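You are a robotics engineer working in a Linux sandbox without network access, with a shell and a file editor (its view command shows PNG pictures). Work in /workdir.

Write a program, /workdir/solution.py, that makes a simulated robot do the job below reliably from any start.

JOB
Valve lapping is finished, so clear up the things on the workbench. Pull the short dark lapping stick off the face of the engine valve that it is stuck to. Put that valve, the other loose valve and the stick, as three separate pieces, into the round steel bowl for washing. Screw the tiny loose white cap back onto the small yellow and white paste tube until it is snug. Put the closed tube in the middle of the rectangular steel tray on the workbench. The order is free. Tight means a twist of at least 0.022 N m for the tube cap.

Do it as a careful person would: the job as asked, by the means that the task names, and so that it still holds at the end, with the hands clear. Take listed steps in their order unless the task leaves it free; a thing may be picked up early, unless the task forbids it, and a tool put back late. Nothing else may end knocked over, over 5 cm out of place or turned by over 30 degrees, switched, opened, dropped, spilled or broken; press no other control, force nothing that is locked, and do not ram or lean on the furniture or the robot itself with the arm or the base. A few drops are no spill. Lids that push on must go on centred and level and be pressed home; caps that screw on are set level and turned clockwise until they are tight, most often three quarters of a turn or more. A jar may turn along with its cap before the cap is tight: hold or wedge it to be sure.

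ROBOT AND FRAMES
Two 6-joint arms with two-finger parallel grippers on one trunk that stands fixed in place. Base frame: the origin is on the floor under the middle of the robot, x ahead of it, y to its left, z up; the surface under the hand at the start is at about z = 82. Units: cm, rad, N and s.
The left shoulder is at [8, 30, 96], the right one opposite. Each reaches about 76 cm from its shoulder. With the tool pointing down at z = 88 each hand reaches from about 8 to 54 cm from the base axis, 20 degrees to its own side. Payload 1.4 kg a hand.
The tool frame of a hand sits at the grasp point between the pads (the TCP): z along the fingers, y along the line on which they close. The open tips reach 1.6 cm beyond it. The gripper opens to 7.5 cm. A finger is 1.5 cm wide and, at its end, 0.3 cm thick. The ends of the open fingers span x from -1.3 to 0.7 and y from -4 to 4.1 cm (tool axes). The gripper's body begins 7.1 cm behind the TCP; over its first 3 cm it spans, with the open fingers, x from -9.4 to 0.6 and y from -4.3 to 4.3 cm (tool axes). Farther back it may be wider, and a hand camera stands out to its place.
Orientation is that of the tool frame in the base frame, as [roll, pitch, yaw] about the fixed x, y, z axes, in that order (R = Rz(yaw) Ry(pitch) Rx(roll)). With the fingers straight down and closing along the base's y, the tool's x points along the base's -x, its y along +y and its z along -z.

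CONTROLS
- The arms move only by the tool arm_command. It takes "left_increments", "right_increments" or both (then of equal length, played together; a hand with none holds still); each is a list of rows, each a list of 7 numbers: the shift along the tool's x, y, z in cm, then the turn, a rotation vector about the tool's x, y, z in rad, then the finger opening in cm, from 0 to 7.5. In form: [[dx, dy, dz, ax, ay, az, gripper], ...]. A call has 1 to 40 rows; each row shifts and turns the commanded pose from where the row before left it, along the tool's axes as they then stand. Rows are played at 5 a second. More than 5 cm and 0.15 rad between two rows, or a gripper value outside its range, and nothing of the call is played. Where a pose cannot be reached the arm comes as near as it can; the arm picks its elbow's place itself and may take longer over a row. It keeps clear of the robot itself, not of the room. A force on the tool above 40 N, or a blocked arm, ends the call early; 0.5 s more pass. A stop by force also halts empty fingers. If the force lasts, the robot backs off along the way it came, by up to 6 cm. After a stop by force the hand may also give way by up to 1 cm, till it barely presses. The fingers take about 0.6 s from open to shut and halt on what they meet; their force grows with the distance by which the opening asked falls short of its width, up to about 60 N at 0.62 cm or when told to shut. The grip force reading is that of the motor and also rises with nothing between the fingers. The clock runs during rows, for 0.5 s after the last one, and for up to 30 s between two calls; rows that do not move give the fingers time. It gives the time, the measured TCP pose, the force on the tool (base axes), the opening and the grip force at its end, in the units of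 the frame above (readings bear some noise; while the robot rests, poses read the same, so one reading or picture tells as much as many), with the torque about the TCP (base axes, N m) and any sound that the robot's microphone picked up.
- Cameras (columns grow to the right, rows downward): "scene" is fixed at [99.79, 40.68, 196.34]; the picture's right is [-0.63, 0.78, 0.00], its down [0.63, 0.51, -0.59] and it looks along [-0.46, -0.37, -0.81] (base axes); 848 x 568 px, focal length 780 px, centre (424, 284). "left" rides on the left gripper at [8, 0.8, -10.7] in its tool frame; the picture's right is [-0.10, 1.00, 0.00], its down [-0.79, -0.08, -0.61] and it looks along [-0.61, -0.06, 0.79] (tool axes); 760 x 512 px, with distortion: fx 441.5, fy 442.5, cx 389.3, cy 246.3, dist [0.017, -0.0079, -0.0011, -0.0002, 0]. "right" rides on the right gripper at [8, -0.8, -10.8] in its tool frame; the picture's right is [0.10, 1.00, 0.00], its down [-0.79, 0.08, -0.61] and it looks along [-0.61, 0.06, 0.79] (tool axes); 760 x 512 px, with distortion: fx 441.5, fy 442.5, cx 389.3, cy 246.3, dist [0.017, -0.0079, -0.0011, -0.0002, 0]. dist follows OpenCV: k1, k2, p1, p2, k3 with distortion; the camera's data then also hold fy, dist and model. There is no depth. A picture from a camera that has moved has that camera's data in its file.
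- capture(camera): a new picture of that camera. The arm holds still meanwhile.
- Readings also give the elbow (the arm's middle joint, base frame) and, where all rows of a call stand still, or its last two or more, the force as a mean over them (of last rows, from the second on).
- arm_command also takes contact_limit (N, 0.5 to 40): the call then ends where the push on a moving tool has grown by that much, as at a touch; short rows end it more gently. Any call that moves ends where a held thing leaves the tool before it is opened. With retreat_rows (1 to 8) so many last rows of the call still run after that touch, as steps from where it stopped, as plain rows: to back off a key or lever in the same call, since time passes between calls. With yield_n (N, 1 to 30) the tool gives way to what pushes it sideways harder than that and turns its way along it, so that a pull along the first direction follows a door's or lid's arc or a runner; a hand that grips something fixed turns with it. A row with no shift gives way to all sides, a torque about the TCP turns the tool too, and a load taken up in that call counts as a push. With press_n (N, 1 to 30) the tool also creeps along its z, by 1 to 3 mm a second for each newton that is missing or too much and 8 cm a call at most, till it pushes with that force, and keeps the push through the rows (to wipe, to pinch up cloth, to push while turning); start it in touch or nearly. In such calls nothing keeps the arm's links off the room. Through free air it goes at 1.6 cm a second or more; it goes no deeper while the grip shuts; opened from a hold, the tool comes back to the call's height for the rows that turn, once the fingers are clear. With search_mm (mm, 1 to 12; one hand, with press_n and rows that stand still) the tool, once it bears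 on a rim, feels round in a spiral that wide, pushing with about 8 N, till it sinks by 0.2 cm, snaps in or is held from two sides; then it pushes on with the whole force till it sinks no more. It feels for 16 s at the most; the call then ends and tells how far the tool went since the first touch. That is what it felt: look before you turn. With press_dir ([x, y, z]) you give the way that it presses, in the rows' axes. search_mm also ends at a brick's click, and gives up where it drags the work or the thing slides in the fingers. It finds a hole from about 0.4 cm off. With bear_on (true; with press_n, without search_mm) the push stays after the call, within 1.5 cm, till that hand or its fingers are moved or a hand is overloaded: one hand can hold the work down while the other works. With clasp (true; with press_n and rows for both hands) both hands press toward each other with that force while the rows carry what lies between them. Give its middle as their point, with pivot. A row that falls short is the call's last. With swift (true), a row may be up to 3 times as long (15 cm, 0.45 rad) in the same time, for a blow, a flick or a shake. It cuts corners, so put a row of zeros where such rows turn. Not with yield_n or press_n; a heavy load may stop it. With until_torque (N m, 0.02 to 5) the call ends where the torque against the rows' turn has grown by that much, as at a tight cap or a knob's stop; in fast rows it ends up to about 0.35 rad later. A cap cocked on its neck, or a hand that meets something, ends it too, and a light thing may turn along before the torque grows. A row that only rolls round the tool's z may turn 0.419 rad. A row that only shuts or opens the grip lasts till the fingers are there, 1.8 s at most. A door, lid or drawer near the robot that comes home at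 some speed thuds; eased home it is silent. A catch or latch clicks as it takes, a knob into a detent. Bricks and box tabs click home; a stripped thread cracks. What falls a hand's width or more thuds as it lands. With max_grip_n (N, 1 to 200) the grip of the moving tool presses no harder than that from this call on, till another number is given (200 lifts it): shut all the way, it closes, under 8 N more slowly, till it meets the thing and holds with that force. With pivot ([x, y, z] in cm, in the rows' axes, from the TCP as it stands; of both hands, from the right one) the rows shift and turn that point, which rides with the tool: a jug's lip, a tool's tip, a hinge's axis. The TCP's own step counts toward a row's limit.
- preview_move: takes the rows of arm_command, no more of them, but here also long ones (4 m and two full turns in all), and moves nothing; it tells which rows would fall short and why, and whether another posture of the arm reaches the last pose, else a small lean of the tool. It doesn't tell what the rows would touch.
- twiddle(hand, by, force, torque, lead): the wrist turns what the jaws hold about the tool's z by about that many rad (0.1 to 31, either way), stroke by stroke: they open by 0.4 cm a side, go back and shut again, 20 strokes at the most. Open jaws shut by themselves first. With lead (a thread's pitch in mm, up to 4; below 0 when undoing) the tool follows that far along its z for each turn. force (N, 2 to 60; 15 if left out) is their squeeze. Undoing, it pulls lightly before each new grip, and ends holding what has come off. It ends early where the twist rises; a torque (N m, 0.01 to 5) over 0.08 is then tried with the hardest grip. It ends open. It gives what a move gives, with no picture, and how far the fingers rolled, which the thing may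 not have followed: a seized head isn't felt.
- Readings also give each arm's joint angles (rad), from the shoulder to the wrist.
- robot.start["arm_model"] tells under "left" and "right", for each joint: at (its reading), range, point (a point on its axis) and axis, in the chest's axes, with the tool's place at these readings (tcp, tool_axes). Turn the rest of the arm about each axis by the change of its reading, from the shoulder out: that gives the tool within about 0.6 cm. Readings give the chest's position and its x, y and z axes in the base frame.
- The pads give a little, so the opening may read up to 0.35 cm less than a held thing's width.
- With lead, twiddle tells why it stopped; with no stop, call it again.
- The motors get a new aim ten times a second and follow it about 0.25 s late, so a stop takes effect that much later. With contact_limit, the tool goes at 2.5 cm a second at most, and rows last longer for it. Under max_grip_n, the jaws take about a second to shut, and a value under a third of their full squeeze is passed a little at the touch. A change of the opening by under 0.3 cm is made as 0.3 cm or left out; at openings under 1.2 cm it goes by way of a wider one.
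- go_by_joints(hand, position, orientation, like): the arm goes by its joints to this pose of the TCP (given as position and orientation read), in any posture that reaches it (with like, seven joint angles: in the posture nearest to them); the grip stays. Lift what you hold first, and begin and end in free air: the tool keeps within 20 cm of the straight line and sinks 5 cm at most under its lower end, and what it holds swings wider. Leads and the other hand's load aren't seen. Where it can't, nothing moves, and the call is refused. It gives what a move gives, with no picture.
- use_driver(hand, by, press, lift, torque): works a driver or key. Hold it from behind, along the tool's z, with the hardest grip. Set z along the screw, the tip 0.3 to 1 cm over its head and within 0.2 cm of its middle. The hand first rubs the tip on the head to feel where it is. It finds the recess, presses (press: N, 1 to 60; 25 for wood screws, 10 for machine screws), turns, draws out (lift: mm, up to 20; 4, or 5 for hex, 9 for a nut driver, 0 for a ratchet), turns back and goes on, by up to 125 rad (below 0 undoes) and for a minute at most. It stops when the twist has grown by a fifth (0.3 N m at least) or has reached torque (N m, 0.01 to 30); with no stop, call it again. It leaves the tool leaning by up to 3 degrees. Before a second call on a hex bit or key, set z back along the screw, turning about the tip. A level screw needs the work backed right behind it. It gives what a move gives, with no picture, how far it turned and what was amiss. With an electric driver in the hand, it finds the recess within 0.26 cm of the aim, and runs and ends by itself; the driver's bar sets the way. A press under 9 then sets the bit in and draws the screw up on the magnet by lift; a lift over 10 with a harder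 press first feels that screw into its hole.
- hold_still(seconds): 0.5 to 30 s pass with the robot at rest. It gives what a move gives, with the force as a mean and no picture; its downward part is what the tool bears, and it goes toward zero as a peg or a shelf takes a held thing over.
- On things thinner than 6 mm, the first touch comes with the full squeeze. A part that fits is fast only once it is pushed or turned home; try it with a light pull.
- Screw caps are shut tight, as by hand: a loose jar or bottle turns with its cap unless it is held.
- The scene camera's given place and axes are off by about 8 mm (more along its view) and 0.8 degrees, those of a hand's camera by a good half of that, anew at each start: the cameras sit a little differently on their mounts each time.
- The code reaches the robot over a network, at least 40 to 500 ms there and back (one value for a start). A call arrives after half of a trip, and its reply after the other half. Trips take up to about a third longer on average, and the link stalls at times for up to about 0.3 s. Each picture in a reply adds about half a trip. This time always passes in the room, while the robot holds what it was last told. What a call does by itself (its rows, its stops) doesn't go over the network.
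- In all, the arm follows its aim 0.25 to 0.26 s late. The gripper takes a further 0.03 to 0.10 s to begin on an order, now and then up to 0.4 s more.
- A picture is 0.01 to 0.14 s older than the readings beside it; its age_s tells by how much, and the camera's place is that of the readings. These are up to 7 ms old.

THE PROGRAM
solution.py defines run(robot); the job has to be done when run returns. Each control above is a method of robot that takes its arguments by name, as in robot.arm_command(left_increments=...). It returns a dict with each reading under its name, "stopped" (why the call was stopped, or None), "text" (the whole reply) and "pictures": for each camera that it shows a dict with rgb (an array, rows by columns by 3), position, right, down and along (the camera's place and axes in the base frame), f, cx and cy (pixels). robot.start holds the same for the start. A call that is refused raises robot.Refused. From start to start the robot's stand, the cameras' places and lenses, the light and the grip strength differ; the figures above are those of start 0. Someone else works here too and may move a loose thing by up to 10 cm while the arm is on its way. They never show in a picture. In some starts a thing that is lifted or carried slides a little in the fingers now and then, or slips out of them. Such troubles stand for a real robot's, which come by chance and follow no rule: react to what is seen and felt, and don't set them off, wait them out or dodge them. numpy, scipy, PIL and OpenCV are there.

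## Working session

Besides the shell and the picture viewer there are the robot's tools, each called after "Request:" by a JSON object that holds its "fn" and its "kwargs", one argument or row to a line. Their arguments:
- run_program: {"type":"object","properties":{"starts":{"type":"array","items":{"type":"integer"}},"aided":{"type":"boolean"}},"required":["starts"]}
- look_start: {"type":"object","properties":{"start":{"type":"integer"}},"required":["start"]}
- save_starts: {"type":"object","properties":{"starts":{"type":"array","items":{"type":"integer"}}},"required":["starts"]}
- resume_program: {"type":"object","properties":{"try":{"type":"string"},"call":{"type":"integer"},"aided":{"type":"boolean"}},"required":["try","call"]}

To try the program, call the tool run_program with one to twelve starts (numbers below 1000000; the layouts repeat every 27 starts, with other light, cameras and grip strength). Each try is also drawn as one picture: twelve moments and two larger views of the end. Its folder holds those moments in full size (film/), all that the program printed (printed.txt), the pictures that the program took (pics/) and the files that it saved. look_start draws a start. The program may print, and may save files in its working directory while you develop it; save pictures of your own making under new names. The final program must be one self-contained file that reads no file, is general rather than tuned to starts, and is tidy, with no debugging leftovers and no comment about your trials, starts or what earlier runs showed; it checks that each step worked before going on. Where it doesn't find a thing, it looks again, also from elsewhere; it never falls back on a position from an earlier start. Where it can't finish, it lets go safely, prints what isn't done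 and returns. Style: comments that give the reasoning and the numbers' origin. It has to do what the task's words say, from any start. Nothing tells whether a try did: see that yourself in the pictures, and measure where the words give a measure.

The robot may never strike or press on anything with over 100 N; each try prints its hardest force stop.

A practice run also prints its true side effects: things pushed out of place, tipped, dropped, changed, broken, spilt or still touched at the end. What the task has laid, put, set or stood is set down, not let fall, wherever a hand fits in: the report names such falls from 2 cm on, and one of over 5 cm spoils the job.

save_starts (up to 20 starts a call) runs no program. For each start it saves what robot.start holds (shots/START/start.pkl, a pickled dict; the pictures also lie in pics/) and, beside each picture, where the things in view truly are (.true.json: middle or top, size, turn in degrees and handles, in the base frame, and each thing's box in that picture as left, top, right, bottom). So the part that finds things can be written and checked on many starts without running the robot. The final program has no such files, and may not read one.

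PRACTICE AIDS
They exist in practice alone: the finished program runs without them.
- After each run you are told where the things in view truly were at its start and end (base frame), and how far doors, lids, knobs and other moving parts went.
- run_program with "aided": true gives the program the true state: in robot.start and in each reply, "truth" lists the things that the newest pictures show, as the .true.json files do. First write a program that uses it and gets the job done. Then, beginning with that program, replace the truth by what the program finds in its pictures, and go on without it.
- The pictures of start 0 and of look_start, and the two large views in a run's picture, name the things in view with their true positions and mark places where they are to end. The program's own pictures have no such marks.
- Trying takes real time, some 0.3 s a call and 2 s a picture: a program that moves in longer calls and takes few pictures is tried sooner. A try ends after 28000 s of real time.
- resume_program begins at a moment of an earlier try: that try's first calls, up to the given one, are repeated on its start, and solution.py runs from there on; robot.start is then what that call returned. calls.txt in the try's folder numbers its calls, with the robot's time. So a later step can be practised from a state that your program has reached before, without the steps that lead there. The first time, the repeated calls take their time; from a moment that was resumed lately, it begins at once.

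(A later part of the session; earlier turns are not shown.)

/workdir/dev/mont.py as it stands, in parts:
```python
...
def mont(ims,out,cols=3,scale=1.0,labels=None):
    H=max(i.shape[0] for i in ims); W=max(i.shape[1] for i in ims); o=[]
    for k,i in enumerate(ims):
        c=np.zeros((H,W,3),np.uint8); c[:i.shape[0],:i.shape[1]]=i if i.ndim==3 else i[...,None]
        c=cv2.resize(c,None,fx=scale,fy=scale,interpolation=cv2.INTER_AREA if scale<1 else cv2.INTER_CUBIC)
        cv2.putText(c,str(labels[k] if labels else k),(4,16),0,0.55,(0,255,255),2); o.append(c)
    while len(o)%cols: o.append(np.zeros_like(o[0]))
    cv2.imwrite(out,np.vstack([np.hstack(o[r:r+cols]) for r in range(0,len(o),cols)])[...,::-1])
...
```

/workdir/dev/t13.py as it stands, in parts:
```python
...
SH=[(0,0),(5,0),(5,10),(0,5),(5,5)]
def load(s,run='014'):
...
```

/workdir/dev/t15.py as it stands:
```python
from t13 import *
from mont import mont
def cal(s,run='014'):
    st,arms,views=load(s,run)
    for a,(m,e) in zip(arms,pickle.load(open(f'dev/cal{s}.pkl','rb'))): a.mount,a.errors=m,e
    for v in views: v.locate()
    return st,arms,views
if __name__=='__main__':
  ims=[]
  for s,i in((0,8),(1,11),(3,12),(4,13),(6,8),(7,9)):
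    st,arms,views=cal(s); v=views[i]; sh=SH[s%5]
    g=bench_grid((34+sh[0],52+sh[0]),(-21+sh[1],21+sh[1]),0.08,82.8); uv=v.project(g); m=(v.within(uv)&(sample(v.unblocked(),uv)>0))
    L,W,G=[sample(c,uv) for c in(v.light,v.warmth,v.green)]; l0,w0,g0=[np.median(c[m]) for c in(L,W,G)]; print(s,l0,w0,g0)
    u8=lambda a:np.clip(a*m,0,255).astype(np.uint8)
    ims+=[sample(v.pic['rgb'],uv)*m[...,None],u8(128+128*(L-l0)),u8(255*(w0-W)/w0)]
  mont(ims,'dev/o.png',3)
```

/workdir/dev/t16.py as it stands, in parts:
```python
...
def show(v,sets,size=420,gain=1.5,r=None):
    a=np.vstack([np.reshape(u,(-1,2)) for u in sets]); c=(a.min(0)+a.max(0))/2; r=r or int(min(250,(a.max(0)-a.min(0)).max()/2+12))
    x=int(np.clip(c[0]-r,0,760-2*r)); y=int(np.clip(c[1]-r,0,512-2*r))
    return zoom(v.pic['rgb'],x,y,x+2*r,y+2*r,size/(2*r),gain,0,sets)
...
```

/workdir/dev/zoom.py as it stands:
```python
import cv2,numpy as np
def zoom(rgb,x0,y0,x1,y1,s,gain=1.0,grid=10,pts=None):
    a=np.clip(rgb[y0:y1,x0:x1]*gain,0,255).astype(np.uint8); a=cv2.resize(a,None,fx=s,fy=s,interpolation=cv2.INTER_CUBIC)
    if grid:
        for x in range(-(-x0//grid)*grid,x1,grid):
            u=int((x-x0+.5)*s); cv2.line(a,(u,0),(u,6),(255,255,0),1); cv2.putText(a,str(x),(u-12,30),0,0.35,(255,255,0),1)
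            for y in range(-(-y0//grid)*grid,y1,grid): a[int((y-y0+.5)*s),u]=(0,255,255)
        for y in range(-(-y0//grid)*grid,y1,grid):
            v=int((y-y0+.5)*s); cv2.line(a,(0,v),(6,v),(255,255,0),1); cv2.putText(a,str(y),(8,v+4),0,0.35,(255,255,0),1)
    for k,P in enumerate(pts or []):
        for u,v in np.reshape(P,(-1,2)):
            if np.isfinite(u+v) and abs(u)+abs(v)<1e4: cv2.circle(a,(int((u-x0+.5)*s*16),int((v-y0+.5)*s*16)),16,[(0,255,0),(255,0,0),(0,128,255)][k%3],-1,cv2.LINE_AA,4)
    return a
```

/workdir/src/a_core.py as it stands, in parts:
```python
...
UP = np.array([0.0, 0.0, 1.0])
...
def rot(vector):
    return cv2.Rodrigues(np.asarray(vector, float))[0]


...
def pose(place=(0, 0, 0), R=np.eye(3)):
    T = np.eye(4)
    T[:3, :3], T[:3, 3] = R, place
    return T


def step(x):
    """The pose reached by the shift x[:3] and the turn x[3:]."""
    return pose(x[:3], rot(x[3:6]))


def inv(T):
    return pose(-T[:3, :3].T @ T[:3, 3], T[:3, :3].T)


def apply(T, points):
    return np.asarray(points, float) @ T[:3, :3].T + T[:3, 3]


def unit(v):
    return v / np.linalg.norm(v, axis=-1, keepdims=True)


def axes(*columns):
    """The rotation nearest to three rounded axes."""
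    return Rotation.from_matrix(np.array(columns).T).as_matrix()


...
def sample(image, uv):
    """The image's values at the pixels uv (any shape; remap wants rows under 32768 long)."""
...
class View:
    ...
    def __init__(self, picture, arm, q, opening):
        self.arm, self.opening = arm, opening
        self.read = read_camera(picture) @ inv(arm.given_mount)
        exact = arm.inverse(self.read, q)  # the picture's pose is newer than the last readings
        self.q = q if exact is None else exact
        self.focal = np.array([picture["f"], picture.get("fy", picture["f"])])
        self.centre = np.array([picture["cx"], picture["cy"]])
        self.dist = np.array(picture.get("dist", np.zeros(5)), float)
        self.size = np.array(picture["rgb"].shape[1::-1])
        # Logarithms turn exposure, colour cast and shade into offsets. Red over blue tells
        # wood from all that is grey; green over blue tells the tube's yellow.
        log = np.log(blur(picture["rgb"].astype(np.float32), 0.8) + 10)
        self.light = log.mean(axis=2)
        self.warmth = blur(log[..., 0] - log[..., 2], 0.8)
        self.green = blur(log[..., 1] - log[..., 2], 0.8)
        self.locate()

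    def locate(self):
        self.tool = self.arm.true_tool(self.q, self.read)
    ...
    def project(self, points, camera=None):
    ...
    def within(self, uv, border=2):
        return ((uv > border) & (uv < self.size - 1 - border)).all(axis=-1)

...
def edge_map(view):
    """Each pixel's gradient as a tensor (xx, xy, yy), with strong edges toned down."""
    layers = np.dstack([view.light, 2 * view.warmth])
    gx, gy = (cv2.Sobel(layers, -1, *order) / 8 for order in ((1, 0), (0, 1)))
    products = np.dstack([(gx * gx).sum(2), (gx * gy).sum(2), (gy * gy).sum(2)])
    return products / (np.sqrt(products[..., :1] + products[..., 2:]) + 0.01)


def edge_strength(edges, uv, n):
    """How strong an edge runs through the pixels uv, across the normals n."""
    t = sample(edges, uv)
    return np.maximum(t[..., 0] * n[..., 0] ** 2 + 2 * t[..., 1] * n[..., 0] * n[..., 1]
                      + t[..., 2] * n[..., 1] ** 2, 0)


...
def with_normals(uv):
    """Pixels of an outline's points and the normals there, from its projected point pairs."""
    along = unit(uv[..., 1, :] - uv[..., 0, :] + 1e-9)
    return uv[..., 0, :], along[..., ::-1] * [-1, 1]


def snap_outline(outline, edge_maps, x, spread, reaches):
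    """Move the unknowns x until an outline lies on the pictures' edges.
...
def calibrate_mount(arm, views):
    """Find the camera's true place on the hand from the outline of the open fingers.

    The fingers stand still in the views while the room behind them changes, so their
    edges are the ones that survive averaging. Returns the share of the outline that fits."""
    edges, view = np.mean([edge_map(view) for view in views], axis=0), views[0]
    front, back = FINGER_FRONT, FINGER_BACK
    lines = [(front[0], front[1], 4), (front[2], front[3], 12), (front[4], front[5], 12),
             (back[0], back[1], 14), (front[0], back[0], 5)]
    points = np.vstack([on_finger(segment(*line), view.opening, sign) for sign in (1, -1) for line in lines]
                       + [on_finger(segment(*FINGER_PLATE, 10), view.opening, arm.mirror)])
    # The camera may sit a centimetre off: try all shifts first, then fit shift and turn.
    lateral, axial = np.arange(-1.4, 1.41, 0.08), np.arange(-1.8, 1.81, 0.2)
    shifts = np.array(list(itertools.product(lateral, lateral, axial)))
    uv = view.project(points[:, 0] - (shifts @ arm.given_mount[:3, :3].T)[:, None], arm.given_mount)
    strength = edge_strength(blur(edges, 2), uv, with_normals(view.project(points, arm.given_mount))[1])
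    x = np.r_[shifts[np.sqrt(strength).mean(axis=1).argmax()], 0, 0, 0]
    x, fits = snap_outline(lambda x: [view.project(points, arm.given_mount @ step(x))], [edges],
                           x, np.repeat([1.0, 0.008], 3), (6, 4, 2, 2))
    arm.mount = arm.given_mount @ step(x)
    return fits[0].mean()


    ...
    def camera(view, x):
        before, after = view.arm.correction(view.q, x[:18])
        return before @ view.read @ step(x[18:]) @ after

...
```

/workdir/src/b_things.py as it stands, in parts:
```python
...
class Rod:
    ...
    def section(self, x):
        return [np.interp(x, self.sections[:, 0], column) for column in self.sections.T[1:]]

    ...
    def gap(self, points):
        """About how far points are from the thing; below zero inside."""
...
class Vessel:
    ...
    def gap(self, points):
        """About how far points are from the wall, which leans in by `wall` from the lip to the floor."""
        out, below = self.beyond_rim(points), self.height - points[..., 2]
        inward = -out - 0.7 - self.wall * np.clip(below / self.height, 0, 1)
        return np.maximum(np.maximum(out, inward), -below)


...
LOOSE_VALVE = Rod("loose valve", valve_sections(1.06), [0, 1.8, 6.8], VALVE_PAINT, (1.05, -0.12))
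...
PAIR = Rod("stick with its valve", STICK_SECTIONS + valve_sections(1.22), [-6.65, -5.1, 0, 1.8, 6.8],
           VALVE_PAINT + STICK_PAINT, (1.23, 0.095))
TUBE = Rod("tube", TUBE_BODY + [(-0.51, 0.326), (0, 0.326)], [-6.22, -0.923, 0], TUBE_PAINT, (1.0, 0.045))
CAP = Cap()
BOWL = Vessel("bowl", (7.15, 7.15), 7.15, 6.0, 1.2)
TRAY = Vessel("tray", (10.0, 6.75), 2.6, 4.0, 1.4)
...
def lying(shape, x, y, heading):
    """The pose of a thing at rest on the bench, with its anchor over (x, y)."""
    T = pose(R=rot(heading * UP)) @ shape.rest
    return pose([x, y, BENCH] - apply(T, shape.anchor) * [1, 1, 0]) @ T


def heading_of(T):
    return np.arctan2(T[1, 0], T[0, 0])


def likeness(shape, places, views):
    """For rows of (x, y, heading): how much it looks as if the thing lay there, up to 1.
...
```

```bash
cd /workdir; cat >> src/b_things.py <<'E'


def in_fingers(points, opening):
    """Which points (tool frame) lie inside a finger or the gripper's body."""
    x, y, z = np.moveaxis(points, -1, 0)
    y = np.abs(y) - opening / 2
    finger = (z < 1.7) & (x > -0.75 - 0.85 * (1.6 - z)) & (y > -0.1) & (y < np.interp(z, [-4.5, -1, 1.6], [2.3, 0.9, 0.4]))
    return (x < 0.72) & (z > -10) & (finger | ((z < -6) & (x > -9.4) & (y + opening / 2 < 5)))


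def visible(points, view, things, hands):
    """Which points no thing and no hand (pose, opening) hides from a view."""
    eye = view.camera[:3, 3]
    way = points[:, None] + unit(eye - points)[:, None] * np.r_[0.05:1:0.05, 1:9:0.12][:, None]
    hidden = np.zeros(way.shape[:2], bool)
    for shape, T in things:
        hidden |= shape.gap(apply(inv(T), way)) < -0.025
    for tool, opening in hands:
        hidden |= in_fingers(apply(inv(tool), way), opening)
    uv = view.project(points)
    return ~hidden.any(axis=1) & view.within(uv)


def fit_outlines(things, freedoms, views, reaches=(8, 5, 3, 2), hands=None):
    """Move things (shape, pose) onto the edges in the views.

    A freedom is (frame, spread): how far a thing may be shifted along and turned about
    that frame's axes. `hands` is given where the things are held. Returns the poses and,
    for each thing, the share of its visible outline that lies on edges."""
    count = len(things)
    # Each further camera may be a millimetre off against the first.
    spread = np.concatenate([s for _, s in freedoms] + [[0.12] * 3] * (len(views) - 1))

    def poses(x):
        return [F @ step(x[6 * i:6 * i + 6]) @ inv(F) @ T for i, ((_, T), (F, _)) in enumerate(zip(things, freedoms))]

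    def outline(x):
        shifts = np.r_[0, 0, 0, x[6 * count:]].reshape(-1, 3)
        moved = poses(x)
        return [views[k].project(apply(moved[i], pairs) + shifts[k]) for k, i, pairs in parts]

    x = np.zeros(len(spread))
    for stage in (reaches[:2], reaches[2:]):  # what is hidden changes as the things move
        now, parts = [(shape, T) for (shape, _), T in zip(things, poses(x))], []
        for (k, view), (i, (shape, T)) in itertools.product(enumerate(views), enumerate(now)):
            pairs = shape.outline(apply(inv(T), view.camera[:3, 3]))
            points = apply(T, pairs[:, 0])
            keep = visible(points, view, now, hands or [])
            if not hands:
                keep &= sample(view.layers, view.project(points))[:, 3] > 0.99
            if keep.any():
                parts.append((k, i, pairs[keep]))
        if not parts:
            return poses(x), np.zeros(count)
        x, fits = snap_outline(outline, [views[k].edges for k, _, _ in parts], x, spread, stage)
    fits = [np.concatenate([fit for fit, part in zip(fits, parts) if part[1] == i] + [[]]) for i in range(count)]
    return poses(x), np.array([fit.sum() / max(len(fit), 15) for fit in fits])


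def on_bench(T):
    """The freedom of a thing that lies on the bench."""
    return pose(T[:3, 3]), np.array([0.5, 0.5, 0.03, 0.003, 0.003, 0.15])
E
python3 - <<'E'
p='/workdir/src/a_core.py'; s=open(p).read()
s=s.replace("""        self.locate()

    def locate""","""        self.edges = edge_map(self)
        self.locate()

    def locate""")
s=s.replace("np.mean([edge_map(view) for view in views], axis=0)","np.mean([view.edges for view in views], axis=0)")
open(p,'w').write(s)
E
cat > dev/t21.py <<'E'
from t15 import *
from b_things import *
from t16 import show
INIT={BOWL:(58,18,0),TRAY:(56,-22,90),TUBE:(40.3,-19.2,-99),PAIR:(44,6.9,-23),LOOSE_VALVE:(42.8,12.1,88),CAP:(40.2,0.2,0)}
OFF=[(0.1,.6),(-1.5,1.3),(-.5,.4),(.3,0),(1,-1),(0,.1),(.3,-.2),(.5,-.7)]
def draw(v,shape,T,size=260,others=()):
    P=apply(T,shape.outline(apply(inv(T),v.camera[:3,3])))[:,0]; k=visible(P,v,[(shape,T)],[])&(sample(v.layers,v.project(P))[:,3]>.99)
    return show(v,[v.project(P[k])],size) if k.mean()>(.3 if shape is CAP else .45) else None
if __name__=='__main__':
  res={}; ims=[]
  for s in range(8):
    st,arms,views=cal(s); out=[]
    for sh,(x,y,h) in INIT.items():
        T=pose([x+SH[s%5][0]+OFF[s][0],y+SH[s%5][1]+OFF[s][1],82],rot(np.radians(h)*UP))@sh.rest
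        a=apply(T,sh.anchor); pl=np.array([[a[0]+dx,a[1]+dy,np.radians(h+dh)] for dx in np.arange(-1.2,1.3,.15) for dy in np.arange(-1.2,1.3,.15) for dh in ((-4,-2,0,2,4) if len(sh.headings)>1 else (0,))])
        T=lying(sh,*pl[likeness(sh,pl,views).argmax()]); F,sp=on_bench(T); sp=np.array([.5,.5,.2,.03,.03,.15]) if isinstance(sh,Rod) and sh is not CAP else np.array([.5,.5,.2,.003,.003,.15])
        (T2,),(q,)=fit_outlines([(sh,T)],[(F,sp)],views); res[s,sh.name]=T2
        out.append('%s %.2f %.2f z%.2f h%.1f p%.3f q%.2f'%(sh.name[:4],*(T2-T)[:2,3],T2[2,3]-82,np.degrees(heading_of(T2)),T2[2,0],q))
        if s in(0,7):
            d=[draw(v,sh,T2) for v in sorted(views,key=lambda v:np.linalg.norm(v.camera[:3,3]-T2[:3,3]))]; ims+=[i for i in d if i is not None][:3]
    print(s,' | '.join(out),flush=True)
  pickle.dump(res,open('dev/poses.pkl','wb')); mont(ims,'dev/o.png',6)
E
python3 dev/t21.py
```

```text
0 bowl 0.11 -0.04 z-0.30 h0.5 p0.013 q0.89 | tray -0.17 0.04 z-0.08 h91.8 p-0.006 q0.93 | tube -0.32 0.34 z1.01 h-98.3 p0.049 q0.83 | stic -0.13 0.11 z1.05 h-23.3 p0.112 q0.62 | loos 0.04 -0.25 z1.02 h90.5 p-0.119 q0.80 | cap -0.37 -0.00 z0.01 h-172.8 p1.000 q0.89
1 bowl -0.08 0.07 z-0.21 h-0.5 p0.009 q0.76 | tray -0.11 0.09 z0.03 h92.0 p-0.005 q0.94 | tube -0.37 0.20 z1.09 h-98.0 p0.041 q0.84 | stic -0.09 0.15 z1.19 h-23.2 p0.112 q0.61 | loos -0.07 -0.20 z0.96 h90.4 p-0.118 q0.77 | cap -0.23 -0.06 z0.08 h178.4 p1.000 q0.90
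2 bowl 0.24 0.04 z-0.32 h1.9 p0.011 q0.90 | tray 0.07 0.23 z-0.13 h90.7 p-0.002 q0.91 | tube -0.36 0.16 z0.92 h-99.9 p0.040 q0.84 | stic 0.05 0.04 z1.05 h-25.3 p0.109 q0.65 | loos 0.29 -0.11 z0.94 h89.3 p-0.115 q0.85 | cap -0.33 -0.10 z-0.09 h-151.2 p1.000 q0.86
3 bowl 0.03 0.50 z-0.05 h0.9 p0.011 q0.92 | tray 0.05 -0.33 z-0.15 h89.6 p-0.004 q0.92 | tube -0.32 0.10 z1.04 h-100.4 p0.050 q0.83 | stic 0.35 -0.01 z0.89 h-24.6 p0.134 q0.56 | loos 0.01 -0.10 z0.91 h88.4 p-0.120 q0.79 | cap -0.32 -0.19 z-0.03 h-150.1 p1.000 q0.87
4 bowl 0.29 0.01 z-0.18 h2.3 p0.012 q0.91 | tray -0.01 0.11 z-0.05 h88.5 p-0.004 q0.93 | tube -0.55 0.18 z0.98 h-101.8 p0.045 q0.86 | stic 0.05 0.05 z1.08 h-26.3 p0.114 q0.63 | loos 0.06 -0.18 z0.99 h87.0 p-0.116 q0.80 | cap -0.45 -0.27 z-0.02 h-159.7 p1.000 q0.91
5 bowl 0.17 0.01 z-0.26 h-0.3 p0.011 q0.88 | tray 0.11 -0.54 z-0.13 h90.5 p-0.005 q0.91 | tube -0.19 0.22 z1.02 h-99.4 p0.044 q0.84 | stic -0.12 0.10 z1.09 h-23.9 p0.100 q0.61 | loos -0.00 -0.12 z1.04 h89.2 p-0.119 q0.80 | cap -0.35 -0.03 z0.02 h-179.8 p1.000 q0.91
6 bowl 0.19 0.04 z-0.14 h-0.9 p0.011 q0.91 | tray 0.14 0.03 z-0.12 h89.9 p-0.006 q0.88 | tube -0.57 0.28 z1.00 h-100.1 p0.046 q0.84 | stic -0.06 0.07 z1.01 h-24.9 p0.111 q0.66 | loos 0.12 0.00 z1.03 h88.4 p-0.119 q0.76 | cap -0.24 -0.05 z0.00 h-178.6 p1.000 q0.88
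7 bowl 0.33 0.06 z-0.03 h3.0 p0.010 q0.92 | tray 0.15 -0.28 z-0.09 h89.0 p-0.003 q0.92 | tube -0.34 0.11 z0.94 h-101.5 p0.042 q0.86 | stic 0.24 0.02 z1.10 h-25.7 p0.107 q0.56 | loos 0.10 -0.15 z0.95 h87.3 p-0.123 q0.81 | cap -0.19 -0.13 z0.18 h-163.7 p1.000 q0.94
```

View /workdir/dev/o.png

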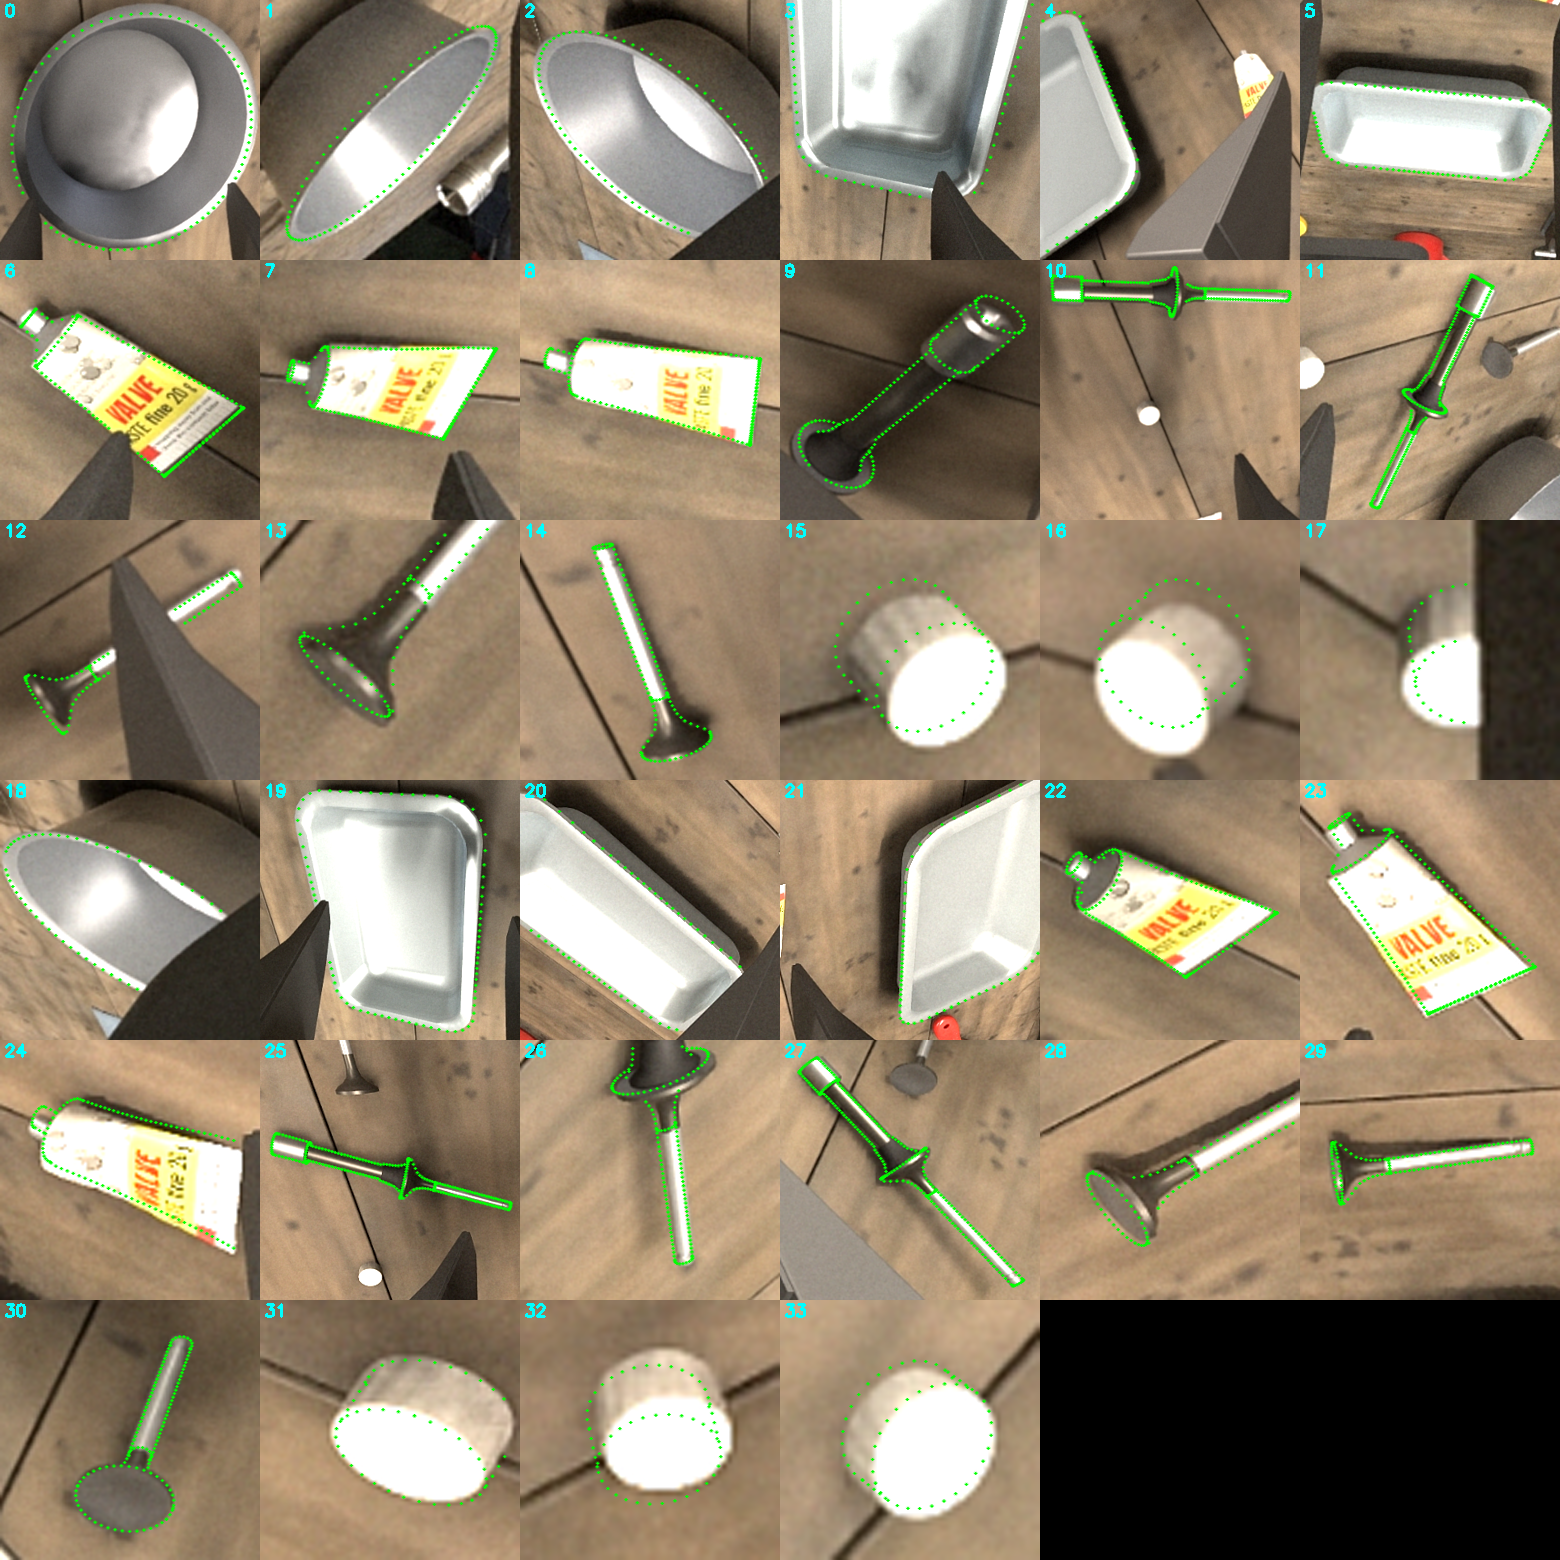

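```bash
cd /workdir; cat > dev/t22.py <<'E'
from t21 import *
res=pickle.load(open('dev/poses.pkl','rb'))
def vs(h,d): return [(0,h),(d[0],h),(d[0]+.2,d[1]),(.7,d[2]),(1.1,d[3]),(1.5,d[4]),(d[6],d[4])]
def mkpair(d): return Rod('p',[(d[0],d[1]),(d[2],d[1]),(d[2]+.05,d[3]),(d[4]-.05,d[3]),(d[4],d[5]),(-.5,d[6]),(-.01,d[7])]+vs(d[8],d[9:]),[d[0],d[2],0,d[14],d[15]],VALVE_PAINT,(1,0))
def mkv(d): return Rod('v',vs(d[0],d[1:]),[0,d[6],d[7]],VALVE_PAINT,(1,0))
def mkt(d): return Rod('t',[(-6.22,1.99,.03,-.71),(-5.2,*d[0:3]),(-3.2,*d[3:6]),(-2,*d[6:9]),(-1.1,*d[9:11],0),(-.923,.952),(-.55,.36),(-.51,.326),(0,.326)],[-6.22,-.923,0],TUBE_PAINT,(1,0))
data={s:cal(s)[2] for s in range(8)}
for sh,mk,D0 in((PAIR,mkpair,[-6.65,.58,-5.1,.42,-1.3,.5,.62,.9,1.22,.15,.95,.47,.3,.25,1.8,6.8]),(LOOSE_VALVE,mkv,[1.06,.15,.83,.47,.3,.25,1.8,6.8]),(TUBE,mkt,[1.83,.2,-.6,1.42,.62,-.27,1.18,.8,-.1,1.0,.95])):
    D=np.array(D0); obs=[]
    for s,views in data.items():
        T=res[s,sh.name]
        for v in views:
            P=apply(T,sh.outline(apply(inv(T),v.camera[:3,3])))[:,0]; k=visible(P,v,[(sh,T)],[])&(sample(v.layers,v.project(P))[:,3]>.99)
            if k.mean()>.45 and np.linalg.norm(v.camera[:3,3]-T[:3,3])<30: obs.append([v,T])
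    for it in range(4):
        shape=mk(D); H=np.diag(np.full(len(D),1/.1**2)); g=H@(np.array(D0)-D); Q=[]
        for o in obs:
            v,T=o; (T,),(q,)=fit_outlines([(shape,T)],[(pose(T[:3,3]),np.array([.2,.2,.1,.01,.01,.03]))],[v],(4,3,2,2)); o[1]=T; Q.append(q)
            eye=apply(inv(T),v.camera[:3,3]); P0=shape.outline(eye); k=visible(apply(T,P0[:,0]),v,[(shape,T)],[])&(sample(v.layers,v.project(apply(T,P0[:,0])))[:,3]>.99)
            uv,n=with_normals(v.project(apply(T,P0[k]))); off=np.arange(-3,3.1,.25); pr=edge_strength(v.edges,uv[:,None]+n[:,None]*off[:,None],n[:,None]); j=pr.argmax(1); w=np.clip(pr.max(1)/.04,0,1)*(np.abs(off[j])<2.9)/(1+(off[j]/1.5)**2)
            J=[]
            for i in range(len(D)):
                d=D.copy(); d[i]+=1e-4; P1=mk(d).outline(eye)
                J.append(((v.project(apply(T,P1[k][:,0]))-uv)*n).sum(1)/1e-4 if len(P1)==len(P0) else 0*w)
            for i in range(6):
                e=np.zeros(6); e[i]=1e-4; J.append(((v.project(apply(T@step(e),P0[k][:,0]))-uv)*n).sum(1)/1e-4)
            J=np.clip(np.array(J).T,-300,300); A=J.T@(J*w[:,None])*.2; b=J.T@(w*off[j])*.2; m=len(D); B=np.linalg.inv(A[m:,m:]+np.diag(np.array([.15,.15,.15,.01,.02,.02])**-2))
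            H+=A[:m,:m]-A[:m,m:]@B@A[m:,:m]; g+=b[:m]-A[:m,m:]@B@b[m:]
        D=D+np.linalg.solve(H,g)
    print(sh.name,len(obs),D.round(2).tolist(),'q %.2f'%np.mean(Q),'z %.2f p %.3f'%(np.mean([o[1][2,3]-82 for o in obs]),np.mean([o[1][2,0] for o in obs])))
    # contrast statistics
    x=np.arange(sh.ends[0]+.3,sh.ends[1],.5); wide,_,z=shape.section(x); F=[]
    for v,T in obs:
        pts=np.stack(np.broadcast_arrays(x[:,None],np.c_[np.outer(wide,[-.6,0,.6]),np.outer(1.2*wide+.3,[-1,1])],z[:,None]),-1); val=sample(v.layers,v.project(apply(T,pts))); ok=val[...,3].min(1)>.99
        f=np.c_[val[:,3:,0].min(1)-val[:,:3,0].mean(1),val[:,3:,1].mean(1)-val[:,:3,1].mean(1),val[:,3:,1].mean(1)-val[:,:3,1].min(1),val[:,3:,2].max(1)-val[:,:3,2].mean(1)]; f[~ok]=np.nan; F.append(f)
    F=np.array(F)
    for i in range(0,len(x),1 if sh is TUBE else 2): print('  %.1f'%x[i],*[np.nanpercentile(F[:,i,c],[10,50,90]) for c in range(4)])
E
python3 dev/t22.py
```

```text
stick with its valve 14 [-6.68, 0.58, -5.15, 0.38, -1.29, 0.44, 0.67, 0.97, 1.26, 0.14, 0.94, 0.39, 0.28, 0.17, 1.8, 6.81] q 0.67 z 1.06 p 0.107
  -6.4 [-0.08  0.15  0.23] [-0.64 -0.27 -0.06] [-0.06  0.21  0.44] [0.06 0.09 0.15]
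  -5.4 [-0.06  0.15  0.21] [-0.37 -0.23  0.16] [-0.09  0.22  0.46] [0.07 0.11 0.15]
  -4.4 [0.01 0.07 0.11] [-0.01  0.13  0.39] [0.32 0.4  0.79] [0.01 0.05 0.07]
  -3.4 [0.01 0.1  0.13] [-0.12  0.14  0.42] [0.24 0.52 0.71] [0.04 0.06 0.08]
  -2.4 [0.04 0.09 0.13] [-0.05  0.13  0.53] [0.37 0.59 0.76] [0.04 0.05 0.07]
  -1.4 [0.07 0.1  0.11] [-0.19  0.05  0.17] [0.1  0.44 0.74] [0.05 0.07 0.1 ]
  -0.4 [-0.01  0.1   0.16] [0.28 0.45 0.57] [0.63 0.75 0.86] [0.08 0.11 0.12]
  0.6 [-0.11 -0.01  0.05] [-0.01  0.43  0.57] [0.13 0.48 0.76] [0.01 0.04 0.09]
  1.6 [0.07 0.1  0.11] [-0.1   0.22  0.41] [0.24 0.47 0.55] [0.05 0.07 0.08]
  2.6 [0.17 0.22 0.26] [-0.82 -0.47 -0.36] [-0.48 -0.33 -0.16] [0.12 0.13 0.14]
  3.6 [0.18 0.25 0.26] [-0.84 -0.53 -0.26] [-0.46 -0.37 -0.2 ] [0.11 0.15 0.16]
  4.6 [0.18 0.26 0.29] [-0.68 -0.49 -0.25] [-0.54 -0.34 -0.22] [0.12 0.16 0.17]
  5.6 [0.17 0.25 0.28] [-0.59 -0.47 -0.2 ] [-0.45 -0.3  -0.15] [0.11 0.16 0.17]
  6.6 [0.16 0.22 0.25] [-0.4  -0.33 -0.29] [-0.26 -0.22 -0.09] [0.13 0.14 0.15]
loose valve 11 [1.04, 0.14, 0.81, 0.36, 0.17, 0.18, 1.78, 6.79] q 0.74 z 0.98 p -0.115
  0.3 [0.03 0.08 0.12] [-0.18  0.38  0.75] [0.14 0.5  0.91] [0.05 0.07 0.09]
  1.3 [0.11 0.13 0.16] [-0.54 -0.32 -0.04] [-0.38 -0.    0.1 ] [0.06 0.08 0.12]
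  2.3 [0.22 0.23 0.26] [-1.06 -0.94 -0.86] [-0.95 -0.74 -0.67] [0.13 0.16 0.18]
  3.3 [0.2  0.22 0.24] [-1.05 -0.97 -0.8 ] [-0.88 -0.83 -0.6 ] [0.11 0.15 0.16]
  4.3 [0.18 0.22 0.25] [-0.97 -0.89 -0.83] [-0.84 -0.72 -0.63] [0.13 0.14 0.16]
  5.3 [0.18 0.24 0.26] [-0.91 -0.8  -0.71] [-0.78 -0.59 -0.5 ] [0.12 0.14 0.16]
  6.3 [0.18 0.24 0.25] [-0.65 -0.6  -0.5 ] [-0.5  -0.39 -0.22] [0.11 0.15 0.17]
tube 16 [1.83, 0.22, -0.58, 1.5, 0.51, -0.31, 1.28, 0.8, -0.13, 1.09, 0.99] q 0.90 z 1.09 p 0.053
  -5.9 [0.2  0.24 0.28] [-1.   -0.9  -0.81] [-0.98 -0.85 -0.79] [0.14 0.16 0.17]
  -5.4 [-0.02  0.11  0.22] [-0.86 -0.77 -0.59] [-0.83 -0.73 -0.38] [0.04 0.11 0.14]
  -4.9 [-0.55 -0.52 -0.48] [-0.67 -0.53 -0.35] [-0.66 -0.48 -0.26] [-0.58 -0.56 -0.47]
  -4.4 [-0.59 -0.53 -0.49] [-0.63 -0.53 -0.5 ] [-0.53 -0.43 -0.33] [-0.55 -0.51 -0.44]
  -3.9 [-0.78 -0.7  -0.49] [-0.63 -0.53 -0.45] [-0.48 -0.32 -0.2 ] [-0.51 -0.44 -0.29]
  -3.4 [-0.62 -0.45 -0.29] [-0.84 -0.71 -0.65] [-0.8  -0.65 -0.55] [-0.5  -0.38 -0.31]
  -2.9 [0.04 0.12 0.16] [-0.99 -0.89 -0.73] [-0.95 -0.86 -0.53] [0.07 0.07 0.09]
  -2.4 [0.04 0.11 0.17] [-0.95 -0.84 -0.69] [-0.84 -0.71 -0.49] [0.06 0.06 0.08]
  -1.9 [0.04 0.12 0.14] [-1.17 -0.9  -0.78] [-1.03 -0.73 -0.64] [0.06 0.07 0.09]
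  -1.4 [0.03 0.11 0.16] [-1.09 -0.9  -0.6 ] [-1.01 -0.61 -0.29] [0.06 0.08 0.1 ]
  -0.9 [0.01 0.13 0.17] [-0.47 -0.34 -0.11] [-0.41 -0.32  0.14] [0.06 0.1  0.12]
  -0.4 [0.13 0.22 0.24] [-1.18 -1.09 -0.82] [-0.97 -0.72 -0.39] [0.13 0.15 0.18]
```

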